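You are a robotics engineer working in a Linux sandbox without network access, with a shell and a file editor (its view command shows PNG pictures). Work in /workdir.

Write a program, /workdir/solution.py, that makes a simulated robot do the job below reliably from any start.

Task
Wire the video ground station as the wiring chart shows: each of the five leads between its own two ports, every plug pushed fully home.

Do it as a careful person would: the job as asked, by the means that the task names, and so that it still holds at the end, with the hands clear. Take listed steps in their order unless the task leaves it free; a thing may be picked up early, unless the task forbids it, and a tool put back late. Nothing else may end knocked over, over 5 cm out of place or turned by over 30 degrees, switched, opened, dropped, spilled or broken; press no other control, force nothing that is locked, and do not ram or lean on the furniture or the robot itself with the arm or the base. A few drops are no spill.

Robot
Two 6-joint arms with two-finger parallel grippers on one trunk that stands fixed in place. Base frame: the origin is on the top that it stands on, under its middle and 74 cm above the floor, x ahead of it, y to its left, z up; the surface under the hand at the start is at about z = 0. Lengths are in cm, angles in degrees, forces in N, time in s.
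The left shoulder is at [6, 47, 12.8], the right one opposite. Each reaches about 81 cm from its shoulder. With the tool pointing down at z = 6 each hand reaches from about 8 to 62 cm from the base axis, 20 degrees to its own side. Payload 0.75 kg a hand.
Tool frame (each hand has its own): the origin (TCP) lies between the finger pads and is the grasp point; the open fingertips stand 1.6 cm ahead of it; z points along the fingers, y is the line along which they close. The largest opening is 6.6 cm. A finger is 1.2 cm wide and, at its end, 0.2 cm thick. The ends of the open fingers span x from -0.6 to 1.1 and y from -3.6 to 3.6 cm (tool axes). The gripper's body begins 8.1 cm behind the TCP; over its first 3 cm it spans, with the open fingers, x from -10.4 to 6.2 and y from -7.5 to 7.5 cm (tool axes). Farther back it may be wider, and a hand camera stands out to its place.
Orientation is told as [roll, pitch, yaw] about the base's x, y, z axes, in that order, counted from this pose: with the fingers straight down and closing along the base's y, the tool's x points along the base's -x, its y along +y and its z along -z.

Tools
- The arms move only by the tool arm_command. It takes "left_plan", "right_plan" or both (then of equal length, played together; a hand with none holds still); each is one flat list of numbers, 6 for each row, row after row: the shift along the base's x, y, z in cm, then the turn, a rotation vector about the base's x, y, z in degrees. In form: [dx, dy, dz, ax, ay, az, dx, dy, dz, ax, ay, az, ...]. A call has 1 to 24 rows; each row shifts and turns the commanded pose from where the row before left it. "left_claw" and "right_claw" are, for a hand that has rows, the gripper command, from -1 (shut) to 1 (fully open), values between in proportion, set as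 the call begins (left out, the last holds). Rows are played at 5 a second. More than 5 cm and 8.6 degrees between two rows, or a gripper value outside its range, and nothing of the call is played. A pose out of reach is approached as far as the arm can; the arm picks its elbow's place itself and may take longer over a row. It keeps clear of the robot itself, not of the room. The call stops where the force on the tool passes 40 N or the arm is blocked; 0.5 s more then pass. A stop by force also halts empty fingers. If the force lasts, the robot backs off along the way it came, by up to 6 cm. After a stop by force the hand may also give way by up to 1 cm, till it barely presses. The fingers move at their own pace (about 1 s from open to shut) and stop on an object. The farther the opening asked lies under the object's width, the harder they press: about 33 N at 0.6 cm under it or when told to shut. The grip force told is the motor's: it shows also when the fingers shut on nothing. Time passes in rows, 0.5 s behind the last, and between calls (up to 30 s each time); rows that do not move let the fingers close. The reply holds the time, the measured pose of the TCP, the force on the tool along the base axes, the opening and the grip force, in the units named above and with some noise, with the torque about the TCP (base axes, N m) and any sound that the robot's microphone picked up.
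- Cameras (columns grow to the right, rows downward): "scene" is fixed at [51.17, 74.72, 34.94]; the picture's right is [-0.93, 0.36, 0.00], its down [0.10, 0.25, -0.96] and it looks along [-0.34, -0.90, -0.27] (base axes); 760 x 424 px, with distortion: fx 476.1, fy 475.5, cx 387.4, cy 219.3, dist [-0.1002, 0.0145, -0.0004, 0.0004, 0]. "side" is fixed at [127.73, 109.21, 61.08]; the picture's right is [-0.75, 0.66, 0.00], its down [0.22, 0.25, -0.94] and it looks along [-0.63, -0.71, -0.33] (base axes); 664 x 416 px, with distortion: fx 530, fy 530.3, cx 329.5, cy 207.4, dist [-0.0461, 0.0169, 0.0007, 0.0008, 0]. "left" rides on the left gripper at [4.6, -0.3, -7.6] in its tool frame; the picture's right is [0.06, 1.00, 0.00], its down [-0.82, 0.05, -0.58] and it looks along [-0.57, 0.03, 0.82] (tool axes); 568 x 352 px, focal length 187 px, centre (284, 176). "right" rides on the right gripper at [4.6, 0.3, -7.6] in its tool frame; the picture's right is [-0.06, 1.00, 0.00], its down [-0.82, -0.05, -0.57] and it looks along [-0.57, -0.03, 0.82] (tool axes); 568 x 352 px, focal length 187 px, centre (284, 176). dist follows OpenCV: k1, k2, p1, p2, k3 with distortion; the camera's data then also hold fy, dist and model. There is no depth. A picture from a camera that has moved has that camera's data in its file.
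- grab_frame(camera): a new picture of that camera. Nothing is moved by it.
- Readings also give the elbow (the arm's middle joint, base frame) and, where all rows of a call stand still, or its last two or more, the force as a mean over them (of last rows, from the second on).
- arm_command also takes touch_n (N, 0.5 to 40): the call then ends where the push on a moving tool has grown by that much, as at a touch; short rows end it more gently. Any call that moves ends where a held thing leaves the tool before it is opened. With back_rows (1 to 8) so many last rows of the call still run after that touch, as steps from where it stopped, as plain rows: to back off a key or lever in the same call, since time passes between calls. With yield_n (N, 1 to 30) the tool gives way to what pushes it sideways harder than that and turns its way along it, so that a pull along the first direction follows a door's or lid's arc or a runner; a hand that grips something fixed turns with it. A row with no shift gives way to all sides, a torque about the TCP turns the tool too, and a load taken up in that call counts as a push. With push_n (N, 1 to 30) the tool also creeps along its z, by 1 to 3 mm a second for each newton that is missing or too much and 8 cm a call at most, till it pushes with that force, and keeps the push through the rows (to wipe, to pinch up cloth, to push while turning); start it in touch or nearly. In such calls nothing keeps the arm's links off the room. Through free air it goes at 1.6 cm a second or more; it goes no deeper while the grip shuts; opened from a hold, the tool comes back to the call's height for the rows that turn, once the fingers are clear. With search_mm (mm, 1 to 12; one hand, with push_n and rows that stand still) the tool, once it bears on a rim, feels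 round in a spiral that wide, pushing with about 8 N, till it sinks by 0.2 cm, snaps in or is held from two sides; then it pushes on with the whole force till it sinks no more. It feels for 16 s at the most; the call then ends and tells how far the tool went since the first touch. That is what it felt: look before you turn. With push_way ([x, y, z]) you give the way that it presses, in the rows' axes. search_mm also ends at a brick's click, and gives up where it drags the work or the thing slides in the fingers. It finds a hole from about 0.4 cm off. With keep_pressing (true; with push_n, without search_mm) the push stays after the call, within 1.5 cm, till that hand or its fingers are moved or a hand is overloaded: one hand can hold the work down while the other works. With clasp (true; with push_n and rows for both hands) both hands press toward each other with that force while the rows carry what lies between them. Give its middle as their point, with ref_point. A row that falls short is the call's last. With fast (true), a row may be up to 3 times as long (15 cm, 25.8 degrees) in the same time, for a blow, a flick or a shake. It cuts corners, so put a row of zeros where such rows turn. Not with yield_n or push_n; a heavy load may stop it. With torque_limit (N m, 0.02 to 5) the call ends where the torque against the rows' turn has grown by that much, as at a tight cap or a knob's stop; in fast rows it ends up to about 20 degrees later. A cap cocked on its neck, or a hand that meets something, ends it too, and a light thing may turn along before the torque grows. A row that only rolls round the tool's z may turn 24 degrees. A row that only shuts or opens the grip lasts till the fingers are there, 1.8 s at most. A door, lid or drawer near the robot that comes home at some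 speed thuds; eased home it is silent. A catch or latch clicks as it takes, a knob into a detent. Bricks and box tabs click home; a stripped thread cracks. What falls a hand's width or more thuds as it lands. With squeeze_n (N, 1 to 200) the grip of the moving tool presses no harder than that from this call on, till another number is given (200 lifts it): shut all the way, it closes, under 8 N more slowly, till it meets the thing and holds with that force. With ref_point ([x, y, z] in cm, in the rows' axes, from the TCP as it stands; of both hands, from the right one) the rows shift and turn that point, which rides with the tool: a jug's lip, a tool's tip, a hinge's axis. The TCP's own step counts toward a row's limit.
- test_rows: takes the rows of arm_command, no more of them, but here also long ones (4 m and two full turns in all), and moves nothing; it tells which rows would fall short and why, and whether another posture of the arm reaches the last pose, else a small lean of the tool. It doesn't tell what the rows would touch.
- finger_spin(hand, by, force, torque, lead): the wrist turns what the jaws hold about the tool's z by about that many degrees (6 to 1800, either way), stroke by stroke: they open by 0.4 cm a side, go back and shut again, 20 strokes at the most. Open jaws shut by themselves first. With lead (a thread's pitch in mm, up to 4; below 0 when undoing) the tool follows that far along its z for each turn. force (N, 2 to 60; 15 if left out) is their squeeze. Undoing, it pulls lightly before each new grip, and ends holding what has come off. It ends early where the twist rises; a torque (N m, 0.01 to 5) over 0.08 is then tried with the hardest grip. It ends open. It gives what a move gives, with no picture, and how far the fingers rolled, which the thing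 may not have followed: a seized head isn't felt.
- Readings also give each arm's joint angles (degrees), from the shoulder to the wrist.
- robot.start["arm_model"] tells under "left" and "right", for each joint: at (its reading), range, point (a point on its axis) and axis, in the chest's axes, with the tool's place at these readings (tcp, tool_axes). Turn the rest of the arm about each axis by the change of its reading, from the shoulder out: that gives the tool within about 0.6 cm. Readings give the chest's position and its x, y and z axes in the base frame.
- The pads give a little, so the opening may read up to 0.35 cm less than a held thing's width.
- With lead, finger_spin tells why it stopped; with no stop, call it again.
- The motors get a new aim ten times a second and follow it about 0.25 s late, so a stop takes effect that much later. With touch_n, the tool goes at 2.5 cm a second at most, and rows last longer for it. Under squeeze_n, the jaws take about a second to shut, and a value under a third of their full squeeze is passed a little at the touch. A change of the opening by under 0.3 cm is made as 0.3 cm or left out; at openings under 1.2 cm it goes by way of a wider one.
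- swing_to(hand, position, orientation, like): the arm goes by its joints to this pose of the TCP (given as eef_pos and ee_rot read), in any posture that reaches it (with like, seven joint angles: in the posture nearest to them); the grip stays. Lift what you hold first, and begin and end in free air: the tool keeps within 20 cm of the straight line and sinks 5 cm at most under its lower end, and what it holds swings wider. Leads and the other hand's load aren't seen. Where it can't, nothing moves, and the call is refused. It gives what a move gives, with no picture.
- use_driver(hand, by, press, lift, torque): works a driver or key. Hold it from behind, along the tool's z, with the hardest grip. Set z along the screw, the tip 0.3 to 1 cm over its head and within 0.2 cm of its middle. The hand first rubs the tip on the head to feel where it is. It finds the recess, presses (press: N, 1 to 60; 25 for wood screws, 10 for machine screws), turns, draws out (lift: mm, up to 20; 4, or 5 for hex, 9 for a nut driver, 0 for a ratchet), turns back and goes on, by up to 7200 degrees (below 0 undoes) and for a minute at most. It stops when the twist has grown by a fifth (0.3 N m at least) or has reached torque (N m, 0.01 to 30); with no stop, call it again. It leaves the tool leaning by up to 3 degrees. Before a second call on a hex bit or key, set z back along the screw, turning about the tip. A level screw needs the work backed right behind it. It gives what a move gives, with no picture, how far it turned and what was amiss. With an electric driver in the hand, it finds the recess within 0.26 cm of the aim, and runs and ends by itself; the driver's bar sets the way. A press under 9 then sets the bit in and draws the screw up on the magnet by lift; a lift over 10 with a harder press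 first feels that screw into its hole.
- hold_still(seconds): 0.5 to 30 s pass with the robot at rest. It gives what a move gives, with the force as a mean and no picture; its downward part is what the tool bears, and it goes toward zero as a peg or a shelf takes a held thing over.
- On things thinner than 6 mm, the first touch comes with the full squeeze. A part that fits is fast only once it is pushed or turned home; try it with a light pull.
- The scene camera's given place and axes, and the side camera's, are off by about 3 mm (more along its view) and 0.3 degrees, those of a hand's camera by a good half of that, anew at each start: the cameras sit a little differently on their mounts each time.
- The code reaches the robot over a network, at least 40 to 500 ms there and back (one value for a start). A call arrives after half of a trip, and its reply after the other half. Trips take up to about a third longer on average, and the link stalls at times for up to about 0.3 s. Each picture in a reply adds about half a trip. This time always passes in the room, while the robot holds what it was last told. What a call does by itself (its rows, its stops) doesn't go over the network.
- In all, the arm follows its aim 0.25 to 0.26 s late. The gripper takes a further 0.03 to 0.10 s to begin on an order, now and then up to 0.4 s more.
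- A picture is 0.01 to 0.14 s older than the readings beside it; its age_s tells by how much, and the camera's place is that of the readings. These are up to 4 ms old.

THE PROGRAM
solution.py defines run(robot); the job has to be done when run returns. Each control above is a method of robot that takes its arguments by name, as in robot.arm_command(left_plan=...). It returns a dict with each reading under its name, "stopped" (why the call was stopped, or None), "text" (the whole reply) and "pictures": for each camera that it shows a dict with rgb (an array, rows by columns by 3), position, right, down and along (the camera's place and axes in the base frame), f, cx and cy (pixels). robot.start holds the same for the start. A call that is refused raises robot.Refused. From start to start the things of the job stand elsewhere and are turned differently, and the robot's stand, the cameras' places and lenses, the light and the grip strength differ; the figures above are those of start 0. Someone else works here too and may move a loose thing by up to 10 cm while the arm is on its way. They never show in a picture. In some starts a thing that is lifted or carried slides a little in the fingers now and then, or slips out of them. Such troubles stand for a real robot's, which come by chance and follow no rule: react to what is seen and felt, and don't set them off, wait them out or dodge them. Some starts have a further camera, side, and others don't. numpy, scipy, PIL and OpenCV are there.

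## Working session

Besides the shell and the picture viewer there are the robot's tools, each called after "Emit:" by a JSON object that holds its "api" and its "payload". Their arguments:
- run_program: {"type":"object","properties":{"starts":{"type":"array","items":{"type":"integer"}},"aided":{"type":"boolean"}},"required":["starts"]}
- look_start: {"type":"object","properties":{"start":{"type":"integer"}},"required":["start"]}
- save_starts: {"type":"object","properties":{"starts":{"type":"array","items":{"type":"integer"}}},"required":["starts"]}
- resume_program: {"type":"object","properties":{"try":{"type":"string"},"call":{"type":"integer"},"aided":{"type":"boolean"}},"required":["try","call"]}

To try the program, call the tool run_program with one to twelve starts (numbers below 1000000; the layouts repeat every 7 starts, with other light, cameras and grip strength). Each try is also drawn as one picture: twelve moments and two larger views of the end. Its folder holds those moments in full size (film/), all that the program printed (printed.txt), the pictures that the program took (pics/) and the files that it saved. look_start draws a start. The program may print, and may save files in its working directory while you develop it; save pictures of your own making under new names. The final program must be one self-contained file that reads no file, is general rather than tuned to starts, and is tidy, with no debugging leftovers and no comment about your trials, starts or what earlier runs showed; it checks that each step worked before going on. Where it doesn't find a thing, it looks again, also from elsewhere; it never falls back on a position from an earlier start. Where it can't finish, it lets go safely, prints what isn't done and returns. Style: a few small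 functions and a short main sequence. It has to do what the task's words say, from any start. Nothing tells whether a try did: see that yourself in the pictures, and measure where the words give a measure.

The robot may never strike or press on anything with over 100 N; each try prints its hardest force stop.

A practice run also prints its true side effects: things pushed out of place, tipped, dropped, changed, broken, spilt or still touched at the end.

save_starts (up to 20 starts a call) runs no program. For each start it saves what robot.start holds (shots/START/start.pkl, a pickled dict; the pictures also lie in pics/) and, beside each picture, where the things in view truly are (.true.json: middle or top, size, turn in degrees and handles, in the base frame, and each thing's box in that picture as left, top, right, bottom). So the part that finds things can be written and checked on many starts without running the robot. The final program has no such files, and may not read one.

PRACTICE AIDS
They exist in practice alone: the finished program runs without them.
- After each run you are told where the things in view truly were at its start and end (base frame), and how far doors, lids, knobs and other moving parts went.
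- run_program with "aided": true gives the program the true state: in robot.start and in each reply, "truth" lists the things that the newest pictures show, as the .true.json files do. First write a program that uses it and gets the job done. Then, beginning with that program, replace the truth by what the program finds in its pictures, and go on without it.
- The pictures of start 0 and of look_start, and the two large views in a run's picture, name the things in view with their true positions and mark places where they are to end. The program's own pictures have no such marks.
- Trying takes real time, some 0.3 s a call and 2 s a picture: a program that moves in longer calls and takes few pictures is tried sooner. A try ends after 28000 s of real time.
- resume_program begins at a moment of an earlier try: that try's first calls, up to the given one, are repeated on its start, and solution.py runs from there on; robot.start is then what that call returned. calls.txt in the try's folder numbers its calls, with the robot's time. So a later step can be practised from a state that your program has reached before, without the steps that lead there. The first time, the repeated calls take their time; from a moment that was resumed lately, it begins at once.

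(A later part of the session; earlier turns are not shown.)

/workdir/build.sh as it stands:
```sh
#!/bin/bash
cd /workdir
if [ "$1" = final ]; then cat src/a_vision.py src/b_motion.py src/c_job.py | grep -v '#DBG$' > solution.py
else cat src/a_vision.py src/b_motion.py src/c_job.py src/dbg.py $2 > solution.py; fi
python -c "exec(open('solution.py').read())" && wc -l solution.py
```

```bash
cd /workdir && cat src/a_vision.py
```

```text
"""Wires the video ground station.

The hand cameras find their true pose from the grid on the cutting mat. In that frame each plug is
picked up, measured in the fingers, lined up with its port and pushed home. Lengths are in cm.
"""
from collections import namedtuple

import cv2
import numpy as np
from scipy import ndimage, optimize
from scipy.spatial.transform import Rotation

X, Y, Z = np.eye(3)
CELL = 5.0              # pitch of the mat's grid
CLEAR_ROWS = 135        # rows of a hand picture that the fingers leave free
BODY, RELIEF = 2.8, 1.0  # lengths of a plug's body and of its strain relief

Lead = namedtuple("Lead", "width height corner pin hues purity ports")
LEADS = {   # as the chart shows, in an order that lays no finished lead over plugs still to come
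    "white": Lead(1.8, 1.1, 0.3, 0.9, None, 0.2, ("recorder 5 V", "hub 5 V")),
    "red": Lead(1.33, 1.33, 0.665, 1.0, (-9, 10), 0.4, ("monitor 12 V", "hub 12 V")),
    "blue": Lead(2.1, 1.2, 0.3, 0.9, (203, 240), 0.47, ("monitor VIDEO", "recorder OUT")),
    "yellow": Lead(1.33, 1.33, 0.665, 1.4, (38, 70), 0.33, ("recorder IN", "receiver VIDEO")),
    "green": Lead(1.33, 1.33, 0.665, 1.0, (108, 162), 0.24, ("hub 9 V", "receiver 9 V")),
}
HDMI, USB, BARREL, JACK = (1.6, 0.65, 0.02), (1.36, 0.61, 0.02), (0.72, 0.72, 0.36), (0.52, 0.52, 0.26)
PANEL = {   # the station's front: each port's distance from the middle of the row, and its rim
    "monitor VIDEO": (-23.4, HDMI), "monitor 12 V": (-18.4, BARREL),
    "recorder OUT": (-11.6, HDMI), "recorder 5 V": (-7.2, USB), "recorder IN": (-3.1, JACK),
    "hub 12 V": (1.7, BARREL), "hub 5 V": (5.9, USB), "hub 9 V": (10.1, BARREL),
    "receiver VIDEO": (15.0, JACK), "receiver AUDIO": (19.2, JACK), "receiver 9 V": (23.4, BARREL),
}


class Trouble(Exception):
    """A step did not work out."""


# ---------------------------------------------------------------- geometry

def turn(vector):
    return Rotation.from_rotvec(vector).as_matrix()


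def turn_of(matrix):
    return Rotation.from_matrix(matrix).as_rotvec()


def about(axis, degrees):
    return turn(axis * np.radians(degrees))


def bearing(direction):
    return np.degrees(np.arctan2(direction[1], direction[0]))


def wrapped(value, period=360):
    return (value + period / 2) % period - period / 2


def ramp(value, zero, one):
    return np.clip((value - zero) / (one - zero), 0, 1)


class Pose(namedtuple("Pose", "R p")):
    def __matmul__(self, other):
        return Pose(self.R @ other.R, self(other.p))

    def __call__(self, points):
        return np.asarray(points, float) @ self.R.T + self.p

    def inverse(self):
        return Pose(self.R.T, -self.R.T @ self.p)

    def shifted(self, by):
        return Pose(self.R, self.p + by)

    def nudged(self, by):
        """Turned by by[:3] and shifted by by[3:], both in its own axes."""
        return self @ Pose(turn(by[:3]), np.asarray(by[3:], float))


def ahead(distance):
    return Pose(np.eye(3), distance * X)


def ring(x, width, height, corner, count=24):
    """Points on a rounded rectangle across the x axis."""
    a = (np.arange(count) + 0.5) * 2 * np.pi / count
    c, s = np.cos(a), np.sin(a)
    return np.c_[np.full(count, x), np.sign(c) * (width / 2 - corner) + corner * c,
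                 np.sign(s) * (height / 2 - corner) + corner * s]


class View:
    """A hand camera's picture and the pose it was taken from."""

    def __init__(self, picture):
        self.rgb = picture["rgb"].astype(np.float32)
        self.f = picture["f"]
        self.middle = np.array([picture["cx"], picture["cy"]]) - 0.5
        axes = np.array([picture["right"], picture["down"], picture["along"]]).T
        self.pose = Pose(turn(turn_of(axes)), np.array(picture["position"], float))
        top = cv2.blur(self.rgb[:CLEAR_ROWS], (5, 5)).reshape(-1, 3)
        colour = np.ptp(top, axis=1) / (top.max(1) + 10)
        self.grey = np.median(top[colour <= max(0.2, np.quantile(colour, 0.2))], axis=0) + 1

    def pixels(self, points):
        q = (np.asarray(points, float) - self.pose.p) @ self.pose.R
        return self.middle + self.f * q[..., :2] / np.maximum(q[..., 2:], 0.1)

    def sample(self, image, points):
        return lookup(image, self.pixels(points))


def lookup(image, pixels):
    pixels = pixels.astype(np.float32)
    return cv2.remap(image, pixels[..., 0], pixels[..., 1], cv2.INTER_LINEAR)


# ---------------------------------------------------------------- the camera's true pose, from the mat

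def line_filter(angle):
    y, x = np.mgrid[-10:11, -10:11]
    s = (x * np.cos(angle) + y * np.sin(angle)) / 1.15
    t = (y * np.cos(angle) - x * np.sin(angle)) / 4.0
    bell = np.exp(-(s ** 2 + t ** 2) / 2)
    kernel = bell * (np.average(s ** 2, weights=bell) - s ** 2)
    return (kernel / np.linalg.norm(kernel)).astype(np.float32)


LINE_FILTERS = [line_filter(k * np.pi / 24) for k in range(24)]


def grid_marks(view):
    """Points on thin bright lines of the mat: their rays, their normals in the picture, their weights."""
    rgb = view.rgb[:CLEAR_ROWS + 10]
    tone = np.sqrt(rgb.mean(2) + 10)
    response = np.array([cv2.filter2D(tone, -1, k) for k in LINE_FILTERS])
    soft, smooth = cv2.GaussianBlur(rgb, (0, 0), 1), cv2.GaussianBlur(tone, (0, 0), 1)
    soft /= view.grey
    plain = ndimage.maximum_filter(np.ptp(soft, axis=2) / (soft.max(2) + 0.1), 7) < 0.27
    plain &= ndimage.maximum_filter(smooth, 7) < 1.25 * ndimage.minimum_filter(smooth, 7)
    plain &= soft.mean(2) > 0.3
    plain[:4] = plain[-10:] = plain[:, :4] = plain[:, -4:] = False
    noise = 1.48 * np.median(np.abs(response[::6, plain])) if plain.any() else 1
    v, u = np.nonzero(plain & (response.max(0) > 4 * noise))
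    k = response[:, v, u].argmax(0)
    best = response[k, v, u]

    def peak(before, after):
        return 0.5 * (before - after) / np.minimum(before - 2 * best + after, -1e-6)

    angle = (k + peak(response[k - 1, v, u], response[(k + 1) % 24, v, u])) * np.pi / 24
    normal = np.c_[np.cos(angle), np.sin(angle)]
    step = np.where(np.abs(normal[:, :1]) > np.abs(normal[:, 1:]), [1, 0], [0, 1])
    before, after = (response[k, v + s * step[:, 1], u + s * step[:, 0]] for s in (-1, 1))
    pixel = np.c_[u, v] + peak(before, after)[:, None] * step
    crest = (best > before) & (best >= after)
    rays = np.c_[(pixel - view.middle) / view.f, np.ones(len(pixel))]
    return rays[crest], normal[crest], np.minimum(best[crest] / noise / 10, 1)


def skews(marks, R):
    """For each mark, its angle to the likelier set of grid lines, and the axis on which those are spaced."""
    rays, normal, _ = marks
    planes = np.array([np.cross(rays, R.T @ along) for along in (Y, X)])
    skew = (planes[..., 0] * normal[:, 1] - planes[..., 1] * normal[:, 0]) / np.linalg.norm(planes[..., :2], axis=2)
    axis = np.abs(skew).argmin(0)
    return np.choose(axis, skew), axis


def on_mat(marks, pose):
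    rays = marks[0] @ pose.R.T
    return rays, pose.p + rays * (pose.p[2] / np.maximum(-rays[:, 2], 0.05))[:, None]


def fit_grid(marks, pose, grid, f, scales):
    """Pulls the marks onto the nearest grid lines; gives the support found and the pose."""
    each = np.arange(len(marks[0]))
    for scale in scales:
        skew, axis = skews(marks, pose.R)
        rays, line = on_mat(marks, pose)
        line[each, axis] -= wrapped(line[each, axis] - grid[axis], CELL)
        line[:, 2] = 0
        along = np.eye(3)[1 - axis]
        plane = np.cross(line - pose.p, along)
        gain = f / np.linalg.norm((plane @ pose.R)[:, :2], axis=1)
        miss = (plane * rays).sum(1) * gain
        slope = np.c_[np.cross(rays, plane), np.cross(rays, along)].T * gain
        weight = marks[2] * np.exp(-0.5 * (skew / (0.06 + 0.008 * scale)) ** 2) / (1 + (miss / scale) ** 2) ** 2
        damping = scale ** 2 * np.diag([1000, 1000, 1000, 3, 3, 3])
        step = -np.linalg.solve((slope * weight) @ slope.T + damping, (slope * weight) @ miss)
        pose = Pose(turn(step[:3]) @ pose.R, pose.p + step[3:])
    return min(weight.sum(), 8 * weight[axis == 0].sum(), 4 * weight[axis == 1].sum()), pose


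def locate(view, grid):
    """Corrects the view's pose if enough of the mat shows. With no grid given, its lines lie where they are seen."""
    marks = grid_marks(view)
    doubt, count = ([0.05] * 3 + [2, 2, 0.8], 120) if grid is None else ([0.04] * 3 + [0.6] * 3, 24)
    lines = np.zeros(2) if grid is None else grid
    starts = [Pose(turn(e[:3]) @ view.pose.R, view.pose.p + e[3:])
              for e in np.r_[np.zeros((1, 6)), np.random.default_rng(0).normal(size=(count, 6)) * doubt]]
    few = [part[::len(part) // 600 + 1] for part in marks]
    fits = [fit_grid(few, start, lines, view.f, (12, 10, 8, 6, 4, 3, 2, 1.5, 1)) for start in starts]
    support, pose = fit_grid(marks, max(fits, key=lambda fit: fit[0])[1], lines, view.f, (1.5, 1, 1) + (0.7,) * 5)
    view.support, view.supports = support, (round(support), round(marks[2].sum()), sum(f[0] > 0.9 * max(g[0] for g in fits) for f in fits))  #DBG
    if support < 300:
        if grid is None:
            raise Trouble("the mat's grid is not made out")
        return grid
    slip = (pose.p - view.pose.p)[:2]
    kept = 0 * slip if grid is None else wrapped(slip, CELL)
    view.pose = pose.shifted(np.r_[kept - slip, 0])
    return wrapped(-slip, CELL) if grid is None else grid


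# ---------------------------------------------------------------- the ports

def rim_points(width, height, corner):
    """Five points on each of a port's four sides, for three loops: on its bright rim, inside and outside."""
    loops = []
    for grow in (0, -0.13, 0.13):
        t = np.linspace(-0.6, 0.6, 5)
        side = np.c_[np.cos(t), np.sin(t)] if corner > 0.1 else np.c_[np.ones(5), t]
        sides = np.array([side @ about(Z, a)[:2, :2] for a in (0, 90, 180, 270)]) * [width / 2 + grow, height / 2 + grow]
        loops.append(np.insert(sides, 0, 0, axis=2))
    return np.array(loops)


PORT_RIMS = np.array([rim_points(*rim) + at * Y for at, rim in PANEL.values()])


def rough_panel(views, tones, step=0.08):
    """Sweeps an upright plane through the room till rims show on it at the panel's spacing."""
    xs = np.arange(7, min(view.pose.p[0] for view in views) - 7, 0.1)
    y, z = np.meshgrid(np.arange(-36, 36, step), np.arange(1, 7, step))
    taps = {rim: np.round(rim_points(*rim)[:, :, ::2, :0:-1] / step).astype(int) for _, rim in PANEL.values()}
    votes = np.zeros((len(xs), *y.shape), np.float32)
    for x, layer in zip(xs, votes):
        for view, tone in zip(views, tones):
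            face = np.pad(lookup(tone, 3 * view.pixels(np.dstack([x + 0 * y, y, z])) + 1), 14) / 3
            hits = {}
            for rim, loops in taps.items():
                on, inside, outside = (np.array([sum(face[14 + i:i - 14, 14 + j:j - 14] for i, j in side)
                                                 for side in loop]) for loop in loops)
                hits[rim] = ramp(on.min(0) - inside.mean(0) - np.ptp(outside, axis=0) / 2, 0, 0.3)
            layer += sum(np.roll(hits[rim], -round(at / step), 1) for at, rim in PANEL.values())
    best, k = votes.max(), np.unravel_index(votes.argmax(), votes.shape)
    votes[tuple(slice(max(i - 8, 0), i + 9) for i in k)] = 0
    note("votes", best, votes.max())  #DBG
    if best < 1.4 * votes.max() + 1:
        raise Trouble("the ports are not made out")
    return np.array([xs[k[0]], y[k[1:]], z[k[1:]]])


def find_ports(views):
    """Fits the row of rims to the views; gives, by name, the pose in which a plug enters each port."""
    tones = [np.log(cv2.resize(v.rgb.mean(2), None, fx=3, fy=3, interpolation=cv2.INTER_CUBIC).clip(0) + 20)
             for v in views]

    def contrast(place):
        points = Pose(about(Z, place[3]), place[:3])(PORT_RIMS).reshape(1, -1, 3)
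        tone = np.array([lookup(t, 3 * v.pixels(points) + 1) for v, t in zip(views, tones)])
        on, inside, outside = np.moveaxis(tone.reshape(len(views), *PORT_RIMS.shape[:-1]).mean(4), 2, 0)
        return (on - (inside + outside) / 2).clip(-0.5, 0.5).mean(2), (on - inside).min(2) > 0.03

    place = np.r_[rough_panel(views, tones), 0]
    for size in (1, 0.3):
        seen = contrast(place)[1]
        simplex = place + size * np.r_[np.zeros((1, 4)), np.diag([0.1, 0.05, 0.05, 0.3])]
        place = optimize.minimize(lambda q: -contrast(q)[0][seen].sum(), place, method="Nelder-Mead",
                                  options={"initial_simplex": simplex, "xatol": 0.002}).x
    note("panel", place, contrast(place)[1].sum(0))  #DBG
    panel = Pose(about(Z, place[3]), place[:3])
    return {name: panel @ Pose(about(Z, 180), at * Y) for name, (at, _) in PANEL.items()}


# ---------------------------------------------------------------- the plugs

def solids(lead):
    """A plug's body, strain relief and first bit of cord; x points to its tip."""
    back = -BODY / 2
    return [np.r_[ring(-back, *lead[:3]), ring(back, *lead[:3])],
            np.r_[ring(back, 0.9, 0.9, 0.45), ring(back - RELIEF, 0.6, 0.6, 0.3)],
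            np.r_[ring(back - RELIEF, 0.44, 0.44, 0.22), ring(back - RELIEF - 0.5, 0.44, 0.44, 0.22)]]


SOLIDS = {lead: solids(lead) for lead in LEADS.values()}


def tint(view, lead):
    """How much each pixel has the lead's colour: about 1 more on the lead than on the mat beside it."""
    hue, purity, value = cv2.split(cv2.cvtColor(cv2.GaussianBlur(view.rgb, (0, 0), 0.6) / view.grey, cv2.COLOR_RGB2HSV))
    if lead.hues is None:
        return np.log2(value + 0.15) * 1.2 - 0.3 - 2 * ramp(purity - lead.purity, 0.05, 0.2) * ramp(value, 0.3, 0.6)
    beyond = np.abs(wrapped(hue - sum(lead.hues) / 2)) - (lead.hues[1] - lead.hues[0]) / 2
    like = ramp(beyond, 6, 0) * ramp(purity - lead.purity, -0.1, 0.1) * ramp(value, 0.1, 0.2)
    chroma = like * purity * value
    return like * ramp(chroma / (ndimage.maximum_filter(cv2.GaussianBlur(chroma, (0, 0), 1), 5) + 1e-3), 0.2, 0.55)


def outline(view, lead, pose):
    """Points of the plug (in its own frame) on its silhouette, and the outward normals in the picture."""
    hulls = []
    for solid in SOLIDS[lead]:
        pixel = view.pixels(pose(solid))
        order = cv2.convexHull(pixel.astype(np.float32), returnPoints=False)[:, 0]
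        side = pixel[np.roll(order, -1)] - pixel[order]
        length = np.linalg.norm(side, axis=1) + 1e-9
        hulls.append((solid[order], pixel[order], side[:, ::-1] * [1, -1] / length[:, None], length))
    points, normals = [], []
    for hull in hulls[:2]:
        corners, _, normal, length = hull
        run = np.r_[0, np.cumsum(length)]
        at = np.arange(0, run[-1], max(1.5, run[-1] / 150))
        loop = np.array([np.interp(at, run, np.r_[c, c[0]]) for c in corners.T]).T
        pixel = view.pixels(pose(loop))
        free = np.all([(pixel @ h[2].T - (h[1] * h[2]).sum(1)).max(1) > 1 for h in hulls if h is not hull], axis=0)
        points.append(loop[free])
        normals.append(normal[np.searchsorted(run, at, "right") - 1][free])
    return np.vstack(points), np.vstack(normals)


def across(image, pixels, normals, offsets):
    return lookup(image, pixels[:, None] + np.asarray(offsets)[None, :, None] * normals[:, None])


def overlap(view, mask, lead, pose, reach=2.5):
    """How well the lead's colour fills the plug's silhouette and ends at it, 1 at best."""
    points, normals = outline(view, lead, pose)
    if len(points) < 8:
        return 0.0
    inside, outside = across(mask, view.pixels(pose(points)), normals, [-reach, reach]).T
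    return (inside - outside).clip(-1, 1).mean()


def fit_plug(view, mask, lead, guess, spread):
    """Fits the plug's silhouette to the picture's edges; spread tells how far the guess may be off."""
    pose, prior = guess, np.diag(1 / np.square(spread))
    for reach in (5, 4, 3, 2, 2, 2, 2):
        points, normals = outline(view, lead, pose)
        if len(points) < 8:
            return pose, 0.0
        pixels = view.pixels(pose(points))
        t = np.arange(-reach, reach + 0.1, 0.25)
        edge = np.linalg.norm(across(view.rgb, pixels, normals, t + 0.75) - across(view.rgb, pixels, normals, t - 0.75), axis=2)
        inside = np.minimum(across(mask, pixels, normals, t - 1.75), across(mask, pixels, normals, t - 3))
        edge *= ramp(inside - across(mask, pixels, normals, t + 2), 0, 0.5)
        strongest = edge.max(1) + 1e-6
        near = (edge / strongest[:, None] - 0.6).clip(0) * (np.abs(t - t[edge.argmax(1)][:, None]) < 1.6) + 1e-9
        miss = near @ t / near.sum(1)
        slope = np.array([((view.pixels(pose.nudged(e)(points)) - pixels) * normals).sum(1) for e in 1e-3 * np.eye(6)]) / 1e-3
        weight = ramp(strongest, 0, 25) / (1 + (miss / (0.4 * reach)) ** 2) ** 2
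        off = guess.inverse() @ pose
        pull = (slope * weight) @ miss - prior @ np.r_[turn_of(off.R), off.p]
        pose = pose.nudged(np.linalg.solve((slope * weight) @ slope.T + prior, pull))
    return pose, overlap(view, mask, lead, pose, 1.5)


LYING = (0.005, 0.01, 0.5, 0.5, 0.5, 0.01)  # doubt of a plug's roll, pitch, yaw (rad) and x, y, z: flat on the mat
LOOSE = (0.01, 0.2, 0.2, 0.5, 0.5, 0.5)      # and where it need not lie flat


def find_plugs(view, lead, front):
    """The poses of the lead's plugs that lie on the table in front of the station."""
    mask, level = tint(view, lead), lead.height / 2
    mask[CLEAR_ROWS + 40:] = 0
    y, x = np.meshgrid(view.pose.p[1] + np.arange(-28, 28, 0.1), np.arange(front + 1.5, 46, 0.1))
    top = view.sample(mask, np.dstack([x, y, level + 0 * x])) > 0.5
    top = ndimage.binary_closing(ndimage.binary_opening(top), iterations=4)     # bridges a cord that lies across
    bulk = cv2.GaussianBlur(ndimage.distance_transform_edt(top) * 0.1, (0, 0), 4)
    peaks = np.argwhere((bulk == ndimage.maximum_filter(bulk, 19)) & (bulk > 0.25))
    found = []
    for i, j in sorted(peaks, key=lambda k: -bulk[tuple(k)])[:8]:
        poses = [Pose(about(Z, a), np.array([x[i, j], y[i, j], level])).nudged([0, 0, 0, along, aside, 0])
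                 for a in range(0, 360, 12) for along in (-0.6, 0.1, 0.8) for aside in (-0.35, 0, 0.35)]
        poses.sort(key=lambda pose: -overlap(view, mask, lead, pose, 3.5))
        fits = [fit_plug(view, mask, lead, pose.nudged([0, 0, a, 0, 0, 0]), LYING) for pose in poses[:3] for a in (0, np.pi)]
        pose, match = max(fits, key=lambda fit: fit[1])
        note("cand", pose.p, bearing(pose.R[:, 0]) % 360, [round(float(match), 2), round(float(max([f[1] for f in fits if f[0].R[:, 0] @ pose.R[:, 0] < 0] + [0])), 2)])  #DBG
        if match > 0.55 and all(np.linalg.norm(pose.p - other.p) > 1.2 for other in found):
            found.append(pose)
    return found
```

```bash
cd /workdir && ./build.sh
```

```text
934 solution.py
```

Emit:
{"api": "run_program", "payload": {"starts": [7,8,9,10,11,12,13], "aided": true}}

```text
start 7: the program ran to its end; ended at 742 s after 515 calls; force stops 0; side effects: none; picture: runs/023_start7/film.png
truly, at the start (base frame, cm): blue lead middle [30.3, -34.7, 0.3]; blue plug middle [19.2, -34.2, 0.6], turned 71.0 degrees; blue plug middle [21.2, -28.3, 0.6], turned 71.0 degrees; red lead middle [41.6, -6.5, -0.1]; red plug middle [30.6, -8.9, 0.7], turned 85.0 degrees; red plug middle [31.5, -0.6, 1.0], turned 74.0 degrees; white lead middle [33.2, -4.2, 0.2]; white plug middle [22.2, -4.8, 0.5], turned 78.0 degrees; white plug middle [23.4, 1.2, 0.5], turned 75.0 degrees; yellow lead middle [31.0, 12.8, 0.3]; yellow plug middle [20.1, 9.4, 0.6], turned 92.0 degrees; yellow plug middle [20.0, 15.6, 0.6], turned 92.0 degrees; green lead middle [38.6, 25.2, 0.2]; green plug middle [29.5, 18.8, 0.6], turned 109.0 degrees; green plug middle [27.5, 24.7, 0.6], turned 109.0 degrees
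truly, at the end (base frame, cm): blue lead middle [24.4, -17.9, 1.8]; blue plug middle [14.0, -23.9, 3.6], turned 90.0 degrees; blue plug middle [14.0, -12.1, 3.6], turned 90.0 degrees; red lead middle [23.7, -9.0, 1.9]; red plug middle [13.9, -18.9, 3.6], turned 90.0 degrees; red plug middle [13.9, 1.2, 3.6], turned 90.0 degrees; white lead middle [24.3, -1.2, 1.7]; white plug middle [14.0, -7.7, 3.6], turned 90.0 degrees; white plug middle [14.0, 5.4, 3.6], turned 90.0 degrees; yellow lead middle [23.9, 5.3, 1.9]; yellow plug middle [13.7, -3.6, 3.6], turned 90.0 degrees; yellow plug middle [13.7, 14.5, 3.6], turned 90.0 degrees; green lead middle [24.3, 16.1, 1.7]; green plug middle [13.9, 9.6, 3.5], turned 90.0 degrees; green plug middle [13.9, 22.9, 3.6], turned 90.0 degrees
#193 red lead, hub 12 V: the plug is not where it was seen
#515 All five leads are wired.

start 8: the program ran to its end; ended at 580 s after 475 calls; force stops 0; side effects: none; picture: runs/023_start8/film.png
truly, at the start (base frame, cm): blue lead middle [32.2, -22.7, 0.4]; blue plug middle [22.5, -29.2, 0.6], turned 109.0 degrees; blue plug middle [21.7, -22.9, 0.6], turned 111.0 degrees; red lead middle [29.5, -14.7, 0.3]; red plug middle [19.9, -18.1, 0.7], turned 90.0 degrees; red plug middle [17.7, -12.7, 0.6], turned 94.0 degrees; white lead middle [30.7, -2.3, 0.2]; white plug middle [20.8, -7.3, 0.5], turned 100.0 degrees; white plug middle [19.7, -1.2, 0.5], turned 100.0 degrees; yellow lead middle [30.4, 13.5, 0.3]; yellow plug middle [20.5, 8.5, 0.6], turned 106.0 degrees; yellow plug middle [18.8, 14.4, 0.6], turned 106.0 degrees; green lead middle [36.6, 22.4, 0.2]; green plug middle [26.6, 17.4, 0.6], turned 100.0 degrees; green plug middle [25.5, 23.5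, 0.6], turned 100.0 degrees
truly, at the end (base frame, cm): blue lead middle [23.9, -16.3, 2.1]; blue plug middle [14.0, -23.9, 3.7], turned 91.0 degrees; blue plug middle [14.0, -12.1, 3.6], turned 90.0 degrees; red lead middle [22.9, -7.7, 1.7]; red plug middle [13.9, -18.9, 3.6], turned 90.0 degrees; red plug middle [13.9, 1.2, 3.6], turned 90.0 degrees; white lead middle [24.3, -1.0, 1.7]; white plug middle [14.0, -7.7, 3.6], turned 90.0 degrees; white plug middle [14.0, 5.4, 3.6], turned 90.0 degrees; yellow lead middle [23.9, 4.8, 2.0]; yellow plug middle [13.7, -3.6, 3.6], turned 90.0 degrees; yellow plug middle [13.7, 14.5, 3.6], turned 90.0 degrees; green lead middle [24.3, 16.0, 1.7]; green plug middle [13.9, 9.6, 3.6], turned 90.0 degrees; green plug middle [13.9, 22.9, 3.6], turned 90.0 degrees
#475 All five leads are wired.

start 9: the program ran to its end; ended at 680 s after 533 calls; force stops 0; side effects: none; picture: runs/023_start9/film.png
truly, at the start (base frame, cm): blue lead middle [34.3, -25.0, 0.4]; blue plug middle [26.4, -31.1, 0.6], turned 107.0 degrees; blue plug middle [22.1, -25.6, 0.6], turned 99.0 degrees; red lead middle [33.8, -21.8, 0.3]; red plug middle [22.9, -19.3, 0.6], turned 61.0 degrees; red plug middle [26.0, -13.9, 0.6], turned 60.0 degrees; white lead middle [31.6, 1.0, 0.2]; white plug middle [21.7, -4.1, 0.5], turned 101.0 degrees; white plug middle [20.5, 2.0, 0.5], turned 101.0 degrees; yellow lead middle [29.2, 14.7, 0.3]; yellow plug middle [19.0, 9.7, 0.6], turned 100.0 degrees; yellow plug middle [17.9, 15.8, 0.6], turned 100.0 degrees; green lead middle [30.0, 33.0, 0.3]; green plug middle [22.1, 25.2, 0.6], turned 118.0 degrees; green plug middle [19.1, 30.7, 0.6], turned 118.0 degrees
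truly, at the end (base frame, cm): blue lead middle [24.3, -17.7, 1.8]; blue plug middle [14.0, -23.9, 3.6], turned 90.0 degrees; blue plug middle [14.0, -12.1, 3.6], turned 90.0 degrees; red lead middle [23.8, -8.9, 2.1]; red plug middle [14.0, -18.9, 3.6], turned 91.0 degrees; red plug middle [13.9, 1.2, 3.6], turned 90.0 degrees; white lead middle [24.3, -1.0, 1.7]; white plug middle [14.0, -7.7, 3.6], turned 90.0 degrees; white plug middle [14.0, 5.4, 3.6], turned 90.0 degrees; yellow lead middle [23.9, 5.3, 1.9]; yellow plug middle [13.7, -3.6, 3.6], turned 90.0 degrees; yellow plug middle [13.7, 14.5, 3.6], turned 90.0 degrees; green lead middle [24.3, 16.1, 1.8]; green plug middle [13.9, 9.6, 3.6], turned 90.0 degrees; green plug middle [13.9, 22.9, 3.6], turned 90.0 degrees
#52 white lead, recorder 5 V: the plug did not get to the port
#303 blue lead, monitor VIDEO: the plug needs another hold
#533 All five leads are wired.

start 10: the program ran to its end; ended at 645 s after 421 calls; force stops 0; side effects: none; picture: runs/023_start10/film.png
truly, at the start (base frame, cm): blue lead middle [27.0, -32.2, 0.3]; blue plug middle [16.2, -34.5, 0.6], turned 86.0 degrees; blue plug middle [16.6, -28.3, 0.6], turned 86.0 degrees; red lead middle [28.6, -11.8, 0.3]; red plug middle [19.6, -17.4, 0.6], turned 114.0 degrees; red plug middle [17.1, -11.8, 0.6], turned 114.0 degrees; white lead middle [33.9, -3.2, 0.2]; white plug middle [23.4, -7.1, 0.5], turned 94.0 degrees; white plug middle [23.0, -0.9, 0.5], turned 94.0 degrees; yellow lead middle [31.4, 8.1, 0.3]; yellow plug middle [20.1, 7.8, 0.6], turned 76.0 degrees; yellow plug middle [21.6, 13.8, 0.6], turned 76.0 degrees; green lead middle [31.3, 25.9, 0.3]; green plug middle [22.8, 18.6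, 0.6], turned 114.0 degrees; green plug middle [20.2, 24.3, 0.6], turned 114.0 degrees
truly, at the end (base frame, cm): blue lead middle [24.4, -17.9, 1.8]; blue plug middle [14.0, -23.9, 3.6], turned 90.0 degrees; blue plug middle [14.0, -12.1, 3.6], turned 90.0 degrees; red lead middle [23.6, -9.6, 1.9]; red plug middle [13.9, -18.9, 3.6], turned 90.0 degrees; red plug middle [13.9, 1.2, 3.6], turned 90.0 degrees; white lead middle [24.3, -1.3, 1.6]; white plug middle [14.0, -7.7, 3.6], turned 90.0 degrees; white plug middle [14.0, 5.4, 3.5], turned 90.0 degrees; yellow lead middle [23.9, 5.3, 1.9]; yellow plug middle [13.7, -3.6, 3.6], turned 90.0 degrees; yellow plug middle [13.7, 14.5, 3.6], turned 90.0 degrees; green lead middle [24.3, 16.1, 1.7]; green plug middle [13.9, 9.6, 3.6], turned 90.0 degrees; green plug middle [13.9, 22.9, 3.6], turned 90.0 degrees
#421 All five leads are wired.

start 11: the program ran to its end; ended at 572 s after 457 calls; force stops 0; side effects: none; picture: runs/023_start11/film.png
truly, at the start (base frame, cm): blue lead middle [28.8, -26.5, 0.3]; blue plug middle [17.7, -27.3, 0.6], turned 78.0 degrees; blue plug middle [18.9, -21.3, 0.6], turned 78.0 degrees; red lead middle [35.3, -11.0, 0.3]; red plug middle [26.9, -18.3, 0.6], turned 114.0 degrees; red plug middle [24.3, -12.6, 0.6], turned 114.0 degrees; white lead middle [31.7, 2.5, 0.2]; white plug middle [24.1, -5.6, 0.5], turned 121.0 degrees; white plug middle [21.0, -0.3, 0.5], turned 121.0 degrees; yellow lead middle [34.2, 13.9, 0.3]; yellow plug middle [25.2, 6.9, 0.6], turned 112.0 degrees; yellow plug middle [22.9, 12.7, 0.6], turned 112.0 degrees; green lead middle [27.9, 26.7, 0.3]; green plug middle [16.9, 25.3, 0.6], turned 81.0 degrees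; green plug middle [17.8, 31.4, 0.6], turned 81.0 degrees
truly, at the end (base frame, cm): blue lead middle [24.4, -18.0, 1.9]; blue plug middle [14.0, -23.9, 3.7], turned 90.0 degrees; blue plug middle [13.9, -12.1, 3.6], turned 90.0 degrees; red lead middle [23.7, -8.9, 1.9]; red plug middle [13.9, -18.9, 3.6], turned 90.0 degrees; red plug middle [13.9, 1.2, 3.6], turned 90.0 degrees; white lead middle [24.3, -1.0, 1.7]; white plug middle [14.0, -7.7, 3.6], turned 90.0 degrees; white plug middle [14.0, 5.4, 3.6], turned 90.0 degrees; yellow lead middle [23.9, 5.3, 1.9]; yellow plug middle [13.7, -3.6, 3.6], turned 90.0 degrees; yellow plug middle [13.7, 14.5, 3.6], turned 90.0 degrees; green lead middle [24.3, 16.2, 1.8]; green plug middle [13.9, 9.6, 3.6], turned 90.0 degrees; green plug middle [14.0, 22.9, 3.7], turned 91.0 degrees
#457 All five leads are wired.

start 12: the program ran to its end; ended at 570 s after 456 calls; force stops 0; side effects: none; picture: runs/023_start12/film.png
truly, at the start (base frame, cm): blue lead middle [36.5, -25.1, 0.2]; blue plug middle [25.8, -28.2, 0.6], turned 90.0 degrees; blue plug middle [25.8, -22.0, 0.6], turned 90.0 degrees; red lead middle [34.7, -11.9, 0.4]; red plug middle [25.0, -17.6, 0.6], turned 108.0 degrees; red plug middle [23.7, -12.0, 0.7], turned 104.0 degrees; white lead middle [27.9, -4.7, 0.2]; white plug middle [17.0, -2.8, 0.5], turned 63.0 degrees; white plug middle [19.6, 2.9, 0.5], turned 63.0 degrees; yellow lead middle [34.3, 13.8, 0.3]; yellow plug middle [23.8, 9.4, 0.6], turned 96.0 degrees; yellow plug middle [23.1, 15.6, 0.6], turned 96.0 degrees; green lead middle [29.4, 29.6, 0.3]; green plug middle [19.0, 25.6, 0.6], turned 94.0 degrees; green plug middle [18.5, 31.8,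 0.6], turned 94.0 degrees
truly, at the end (base frame, cm): blue lead middle [24.4, -17.8, 1.9]; blue plug middle [14.0, -23.9, 3.7], turned 90.0 degrees; blue plug middle [13.9, -12.1, 3.6], turned 90.0 degrees; red lead middle [23.7, -8.9, 1.9]; red plug middle [13.9, -18.9, 3.6], turned 90.0 degrees; red plug middle [13.9, 1.2, 3.6], turned 90.0 degrees; white lead middle [24.3, -1.3, 1.7]; white plug middle [14.0, -7.7, 3.6], turned 90.0 degrees; white plug middle [14.0, 5.4, 3.6], turned 90.0 degrees; yellow lead middle [23.9, 5.3, 1.9]; yellow plug middle [13.7, -3.6, 3.6], turned 90.0 degrees; yellow plug middle [13.7, 14.5, 3.6], turned 90.0 degrees; green lead middle [24.3, 16.1, 1.8]; green plug middle [13.9, 9.6, 3.6], turned 90.0 degrees; green plug middle [13.9, 22.9, 3.6], turned 90.0 degrees
#456 All five leads are wired.

start 13: the program ran to its end; ended at 724 s after 483 calls; force stops 0; side effects: none; picture: runs/023_start13/film.png
truly, at the start (base frame, cm): blue lead middle [30.1, -25.7, 0.3]; blue plug middle [19.8, -29.7, 0.6], turned 96.0 degrees; blue plug middle [19.1, -23.5, 0.6], turned 93.0 degrees; red lead middle [28.1, -16.5, 0.3]; red plug middle [17.2, -19.3, 0.6], turned 87.0 degrees; red plug middle [17.6, -13.1, 0.6], turned 87.0 degrees; white lead middle [28.0, 0.0, 0.3]; white plug middle [16.9, -3.1, 0.5], turned 91.0 degrees; white plug middle [17.8, 3.2, 0.5], turned 91.0 degrees; yellow lead middle [31.3, 8.8, 0.4]; yellow plug middle [20.1, 10.2, 0.6], turned 66.0 degrees; yellow plug middle [22.3, 15.9, 0.6], turned 67.0 degrees; green lead middle [33.3, 22.6, 0.3]; green plug middle [22.2, 21.3, 0.6], turned 80.0 degrees; green plug middle [23.2, 27.4, 0.6], turned 80.0 degrees
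truly, at the end (base frame, cm): blue lead middle [24.4, -18.1, 1.9]; blue plug middle [14.0, -23.9, 3.6], turned 90.0 degrees; blue plug middle [13.9, -12.1, 3.6], turned 90.0 degrees; red lead middle [23.7, -9.1, 1.8]; red plug middle [14.0, -18.9, 3.6], turned 90.0 degrees; red plug middle [13.9, 1.2, 3.6], turned 90.0 degrees; white lead middle [22.5, -3.9, 2.1]; white plug middle [14.0, -7.7, 3.6], turned 90.0 degrees; white plug middle [14.0, 5.4, 3.6], turned 90.0 degrees; yellow lead middle [23.8, 4.4, 2.0]; yellow plug middle [13.7, -3.6, 3.6], turned 90.0 degrees; yellow plug middle [13.7, 14.5, 3.6], turned 89.0 degrees; green lead middle [24.3, 16.1, 1.8]; green plug middle [13.9, 9.6, 3.6], turned 90.0 degrees; green plug middle [13.9, 22.9, 3.6], turned 89.0 degrees
#225 blue lead, recorder OUT: the plug has shifted in the fingers
#483 All five leads are wired.
```

View /workdir/runs/023_start9/film.png

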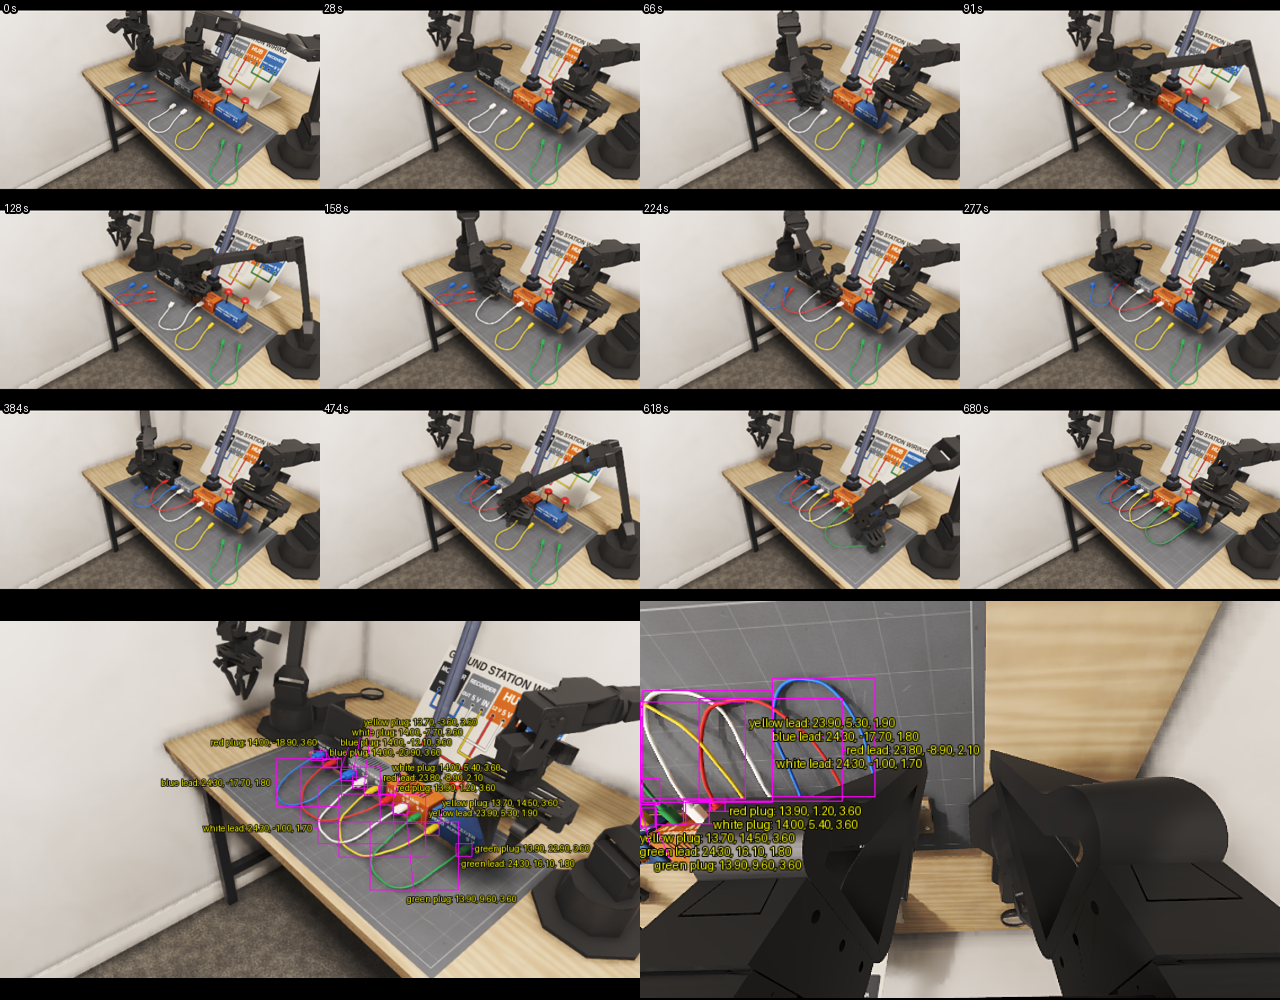

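```bash
cd /workdir && ls runs/023_start9 runs/023_start9/film && ls shots && for s in 7 8 9 10 11 12 13; do echo == $s; grep -E "^(leaned|PRINT|HOLD|at_port|REFUSED)" runs/023_start$s/notes.txt | grep -v at_port | cut -c1-150; done
```

```text
runs/023_start9:
calls.txt
film
film.png
log.pkl
notes.txt
pics
printed.txt
solution.py

runs/023_start9/film:
00_0s.png
01_28s.png
02_66s.png
03_91s.png
04_128s.png
05_158s.png
06_224s.png
07_277s.png
08_384s.png
09_474s.png
10_618s.png
11_680s.png
0
1
10
11
12
13
2
3
4
5
6
7
8
9
== 7
HOLD left Hold(swerve=0, tilt=30) True
leaned [ 0.88 -0.11 -0.06] [17.7  0.2  5.2] 21.00 True None
HOLD right Hold(swerve=0, tilt=30) True
leaned [1.14 0.01 0.06] [ 0.5 -2.  -1.3] 35.00 True stopped in row 2 (right hand): the arm was blocked; the commanded pose is now the measured one
HOLD right Hold(swerve=0, tilt=30) True
leaned [ 1.16 -0.06  0.04] [21.1 10.2 -2.6] 17.00 True None
HOLD right Hold(swerve=0, tilt=30) True
PRINT red lead, hub 12 V: the plug is not where it was seen
HOLD right Hold(swerve=0, tilt=30) True
leaned [ 1.2  -0.11  0.04] [15.4  1.5 -2.4] 17.00 True None
HOLD right Hold(swerve=0, tilt=30) True
leaned [ 1.14 -0.09  0.01] [22.4 -6.7 -2.4] 21.00 True None
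HOLD right Hold(swerve=-15, tilt=30) True
leaned [1.11 0.01 0.03] [19.3  8.  -5.6] 17.00 True None
HOLD right Hold(swerve=-30, tilt=30) True
leaned [ 1.59 -0.11 -0.02] [19.3  7.1 -1.6] 17.00 True None
HOLD left Hold(swerve=0, tilt=30) True
leaned [ 1.74 -0.1   0.07] [ 3.3 -6.1  2.4] 35.00 True stopped in row 2 (left hand): the arm was blocked; the commanded pose is now the measured one
HOLD left Hold(swerve=0, tilt=30) True
leaned [ 1.02 -0.13 -0.06] [21.5 -0.9  2.2] 20.00 True None
HOLD left Hold(swerve=15, tilt=30) True
leaned [ 0.96 -0.17  0.04] [17.  -2.4 -4.1] 17.00 True None
PRINT All five leads are wired.
== 8
HOLD left Hold(swerve=0, tilt=30) True
leaned [ 1.01 -0.06  0.01] [19.5 -5.1  1.9] 17.00 True None
HOLD right Hold(swerve=0, tilt=30) True
leaned [ 0.88 -0.01 -0.03] [20.9  4.   0.9] 20.00 True None
HOLD right Hold(swerve=0, tilt=30) True
leaned [ 0.93 -0.05  0.  ] [17.7  3.4 -1.6] 17.00 True None
HOLD right Hold(swerve=0, tilt=30) True
leaned [0.99 0.   0.01] [18.4  4.3 -0.3] 17.00 True None
HOLD right Hold(swerve=-15, tilt=30) True
leaned [ 0.96 -0.01  0.01] [21.3  4.1 -3.9] 20.00 True None
HOLD right Hold(swerve=-30, tilt=30) True
leaned [0.01 0.11 0.03] [15.9  2.5 -4. ] 10.00 False None
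leaned [-0.41  0.32  0.04] [ 3.   3.3 -1.9] -6 False None
leaned [0.01 0.15 0.02] [13.3 -1.  -2. ] 10.00 False None
leaned [-0.42  0.32  0.06] [ 0.4  0.9 -2.7] -6 False None
leaned [ 0.92 -0.01  0.1 ] [23.5  5.8 -4.6] 21.00 True None
HOLD left Hold(swerve=0, tilt=30) True
leaned [ 1.41 -0.05  0.11] [18.8 -3.2  1.8] 17.00 True None
HOLD left Hold(swerve=0, tilt=30) True
leaned [ 1.44 -0.1   0.11] [18.8 -2.4 -1.3] 17.00 True None
HOLD left Hold(swerve=0, tilt=30) True
leaned [ 1.05 -0.1   0.03] [19.4 -3.1  1.7] 17.00 True None
HOLD left Hold(swerve=15, tilt=30) True
leaned [ 0.98 -0.08  0.11] [18.  -1.   0.4] 17.00 True None
PRINT All five leads are wired.
== 9
HOLD right Hold(swerve=0, tilt=30) True
PRINT white lead, recorder 5 V: the plug did not get to the port
HOLD left Hold(swerve=0, tilt=30) True
leaned [0.93 0.09 0.09] [18.1 13.8  3.1] 21.00 True None
HOLD right Hold(swerve=0, tilt=30) True
leaned [0.95 0.06 0.01] [15.6 -0.8 -1.7] 17.00 True None
HOLD right Hold(swerve=0, tilt=30) True
leaned [1.04 0.05 0.01] [17.8  0.5 -2.3] 17.00 True None
HOLD right Hold(swerve=0, tilt=30) True
leaned [1.17 0.01 0.02] [ 22.7 -13.    1.2] 21.00 True None
HOLD right Hold(swerve=-30, tilt=30) True
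leaned [1.26 0.04 0.13] [ 0.2  1.9 -1.2] 35.00 True stopped in row 2 (right hand): the arm was blocked; the commanded pose is now the measured one
HOLD right Hold(swerve=180, tilt=5) False
PRINT blue lead, monitor VIDEO: the plug needs another hold
HOLD right Hold(swerve=0, tilt=30) True
leaned [0.97 0.08 0.  ] [22.1  4.1 -4.2] 20.00 True None
HOLD left Hold(swerve=0, tilt=30) True
leaned [ 1.48 -0.01 -0.03] [16.8 -1.9 -0.1] 20.00 True None
HOLD left Hold(swerve=0, tilt=30) True
leaned [1.23 0.05 0.14] [21.8 -4.1  2. ] 20.00 True None
HOLD left Hold(swerve=0, tilt=30) True
leaned [ 1.07 -0.01  0.06] [18.4 -4.9 -2. ] 17.00 True None
HOLD left Hold(swerve=15, tilt=30) True
leaned [1.02 0.   0.1 ] [17.  -3.6 -3.7] 17.00 True None
PRINT All five leads are wired.
== 10
HOLD left Hold(swerve=0, tilt=30) True
leaned [0.98 0.13 0.01] [20.1 -4.5 -3.9] 20.00 True None
HOLD right Hold(swerve=0, tilt=30) True
leaned [ 0.96 -0.    0.06] [17.9  4.6 -9. ] 21.00 True None
HOLD right Hold(swerve=0, tilt=30) True
leaned [ 1.01  0.   -0.05] [14.9 -1.1 -3.7] 17.00 True None
HOLD right Hold(swerve=0, tilt=30) True
leaned [ 1.05 -0.03  0.01] [20.7  4.9 -2.9] 17.00 True None
HOLD right Hold(swerve=0, tilt=30) True
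leaned [ 0.96  0.03 -0.03] [19.2  5.6 -3.1] 17.00 True None
HOLD right Hold(swerve=-15, tilt=30) True
leaned [0.94 0.04 0.04] [17.6  7.1 -6.8] 17.00 True None
HOLD right Hold(swerve=-15, tilt=30) True
leaned [ 1.43 -0.02 -0.01] [17.6  4.8 -0.8] 17.00 True None
HOLD left Hold(swerve=0, tilt=30) True
leaned [ 1.53  0.11 -0.02] [19.9 -8.2 -1.5] 17.00 True None
HOLD left Hold(swerve=0, tilt=30) True
leaned [ 1.06  0.11 -0.03] [18.4 -2.  -1.3] 17.00 True None
HOLD left Hold(swerve=0, tilt=30) True
leaned [ 1.12  0.05 -0.04] [19.7 -5.2 -3.1] 17.00 True None
PRINT All five leads are wired.
== 11
HOLD left Hold(swerve=0, tilt=30) True
leaned [0.97 0.01 0.01] [21.9 -6.6  0.5] 20.00 True None
HOLD right Hold(swerve=0, tilt=30) True
leaned [0.95 0.   0.02] [18.3  4.1 -2.3] 17.00 True None
HOLD right Hold(swerve=0, tilt=30) True
leaned [ 1.   -0.04 -0.05] [19.7  6.1 -0.4] 17.00 True None
HOLD right Hold(swerve=-15, tilt=30) True
leaned [ 0.98 -0.05 -0.03] [19.8  5.7 -4.3] 17.00 True None
HOLD right Hold(swerve=0, tilt=30) True
leaned [ 0.97 -0.02 -0.07] [22.   6.8 -3.1] 21.00 True None
HOLD right Hold(swerve=0, tilt=30) True
leaned [1.11 0.03 0.07] [34.9  4.9 -3.6] 35.00 True None
HOLD left Hold(swerve=0, tilt=30) True
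leaned [ 1.48  0.04 -0.01] [19.2 -8.9  2.4] 20.00 True None
HOLD left Hold(swerve=0, tilt=30) True
leaned [1.45 0.02 0.05] [19.9 -7.8  0.1] 17.00 True None
HOLD left Hold(swerve=0, tilt=30) True
leaned [ 1.05  0.01 -0.09] [18.3 -7.  -4.5] 17.00 True None
HOLD left Hold(swerve=15, tilt=30) True
leaned [ 1.08 -0.06  0.09] [26.1 -7.4 -4.8] 20.00 True None
PRINT All five leads are wired.
== 12
HOLD right Hold(swerve=0, tilt=30) True
leaned [0.87 0.13 0.07] [20.5 -1.7  1.4] 20.00 True None
HOLD left Hold(swerve=0, tilt=30) True
leaned [ 0.95 -0.01 -0.03] [17.4  0.  -2.9] 21.00 True None
HOLD right Hold(swerve=0, tilt=30) True
leaned [0.93 0.12 0.06] [19.3  0.3  2.9] 17.00 True None
HOLD right Hold(swerve=-15, tilt=30) True
leaned [ 1.15  0.17 -0.  ] [17.9  1.8 -1.2] 17.00 True None
HOLD right Hold(swerve=0, tilt=30) True
leaned [0.85 0.16 0.05] [18.  -3.7 -2.5] 20.00 True None
HOLD right Hold(swerve=-30, tilt=30) True
leaned [0.9  0.13 0.13] [19.2  1.7 -1.4] 17.00 True None
HOLD left Hold(swerve=0, tilt=30) True
leaned [ 1.44 -0.02 -0.07] [17.9 -3.7 -3.3] 20.00 True None
HOLD left Hold(swerve=0, tilt=30) True
leaned [1.26 0.03 0.01] [18.3 -5.5 -2.2] 17.00 True None
HOLD left Hold(swerve=0, tilt=30) True
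leaned [ 1.08 -0.02 -0.05] [19.3 -7.1 -0.3] 17.00 True None
HOLD left Hold(swerve=15, tilt=30) True
leaned [ 0.94 -0.01  0.1 ] [21.7 -4.5 -2.6] 17.00 True None
PRINT All five leads are wired.
== 13
HOLD right Hold(swerve=0, tilt=30) True
leaned [ 1.02 -0.1   0.02] [20.   8.3 -7. ] 21.00 True None
HOLD left Hold(swerve=0, tilt=30) True
leaned [ 0.95 -0.12 -0.07] [20.2  1.1 -2.7] 20.00 True None
HOLD right Hold(swerve=0, tilt=30) True
leaned [ 1.08 -0.09 -0.03] [19.6 11.8  0.8] 17.00 True None
HOLD right Hold(swerve=-30, tilt=30) True
leaned [ 1.24 -0.1   0.11] [23.8  9.2 -1.6] 20.00 True None
HOLD right Hold(swerve=0, tilt=30) True
PRINT blue lead, recorder OUT: the plug has shifted in the fingers
HOLD right Hold(swerve=0, tilt=30) True
leaned [ 1.02 -0.08 -0.  ] [19.8  7.1  0.9] 17.00 True None
HOLD right Hold(swerve=0, tilt=30) True
leaned [ 1.02 -0.04  0.08] [25.  10.1 -6.6] 20.00 True None
HOLD right Hold(swerve=0, tilt=30) True
leaned [ 1.51 -0.12  0.03] [18.   7.6 -2.6] 17.00 True None
HOLD left Hold(swerve=0, tilt=30) True
leaned [ 1.35 -0.03 -0.12] [21.9 12.5  2.8] 21.00 True None
HOLD left Hold(swerve=0, tilt=30) True
leaned [ 1.12 -0.07 -0.03] [18.7 -3.9 -2.5] 17.00 True None
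HOLD left Hold(swerve=0, tilt=30) True
leaned [ 0.95 -0.07  0.03] [14.9 -1.9 -2.4] 17.00 True None
PRINT All five leads are wired.
```

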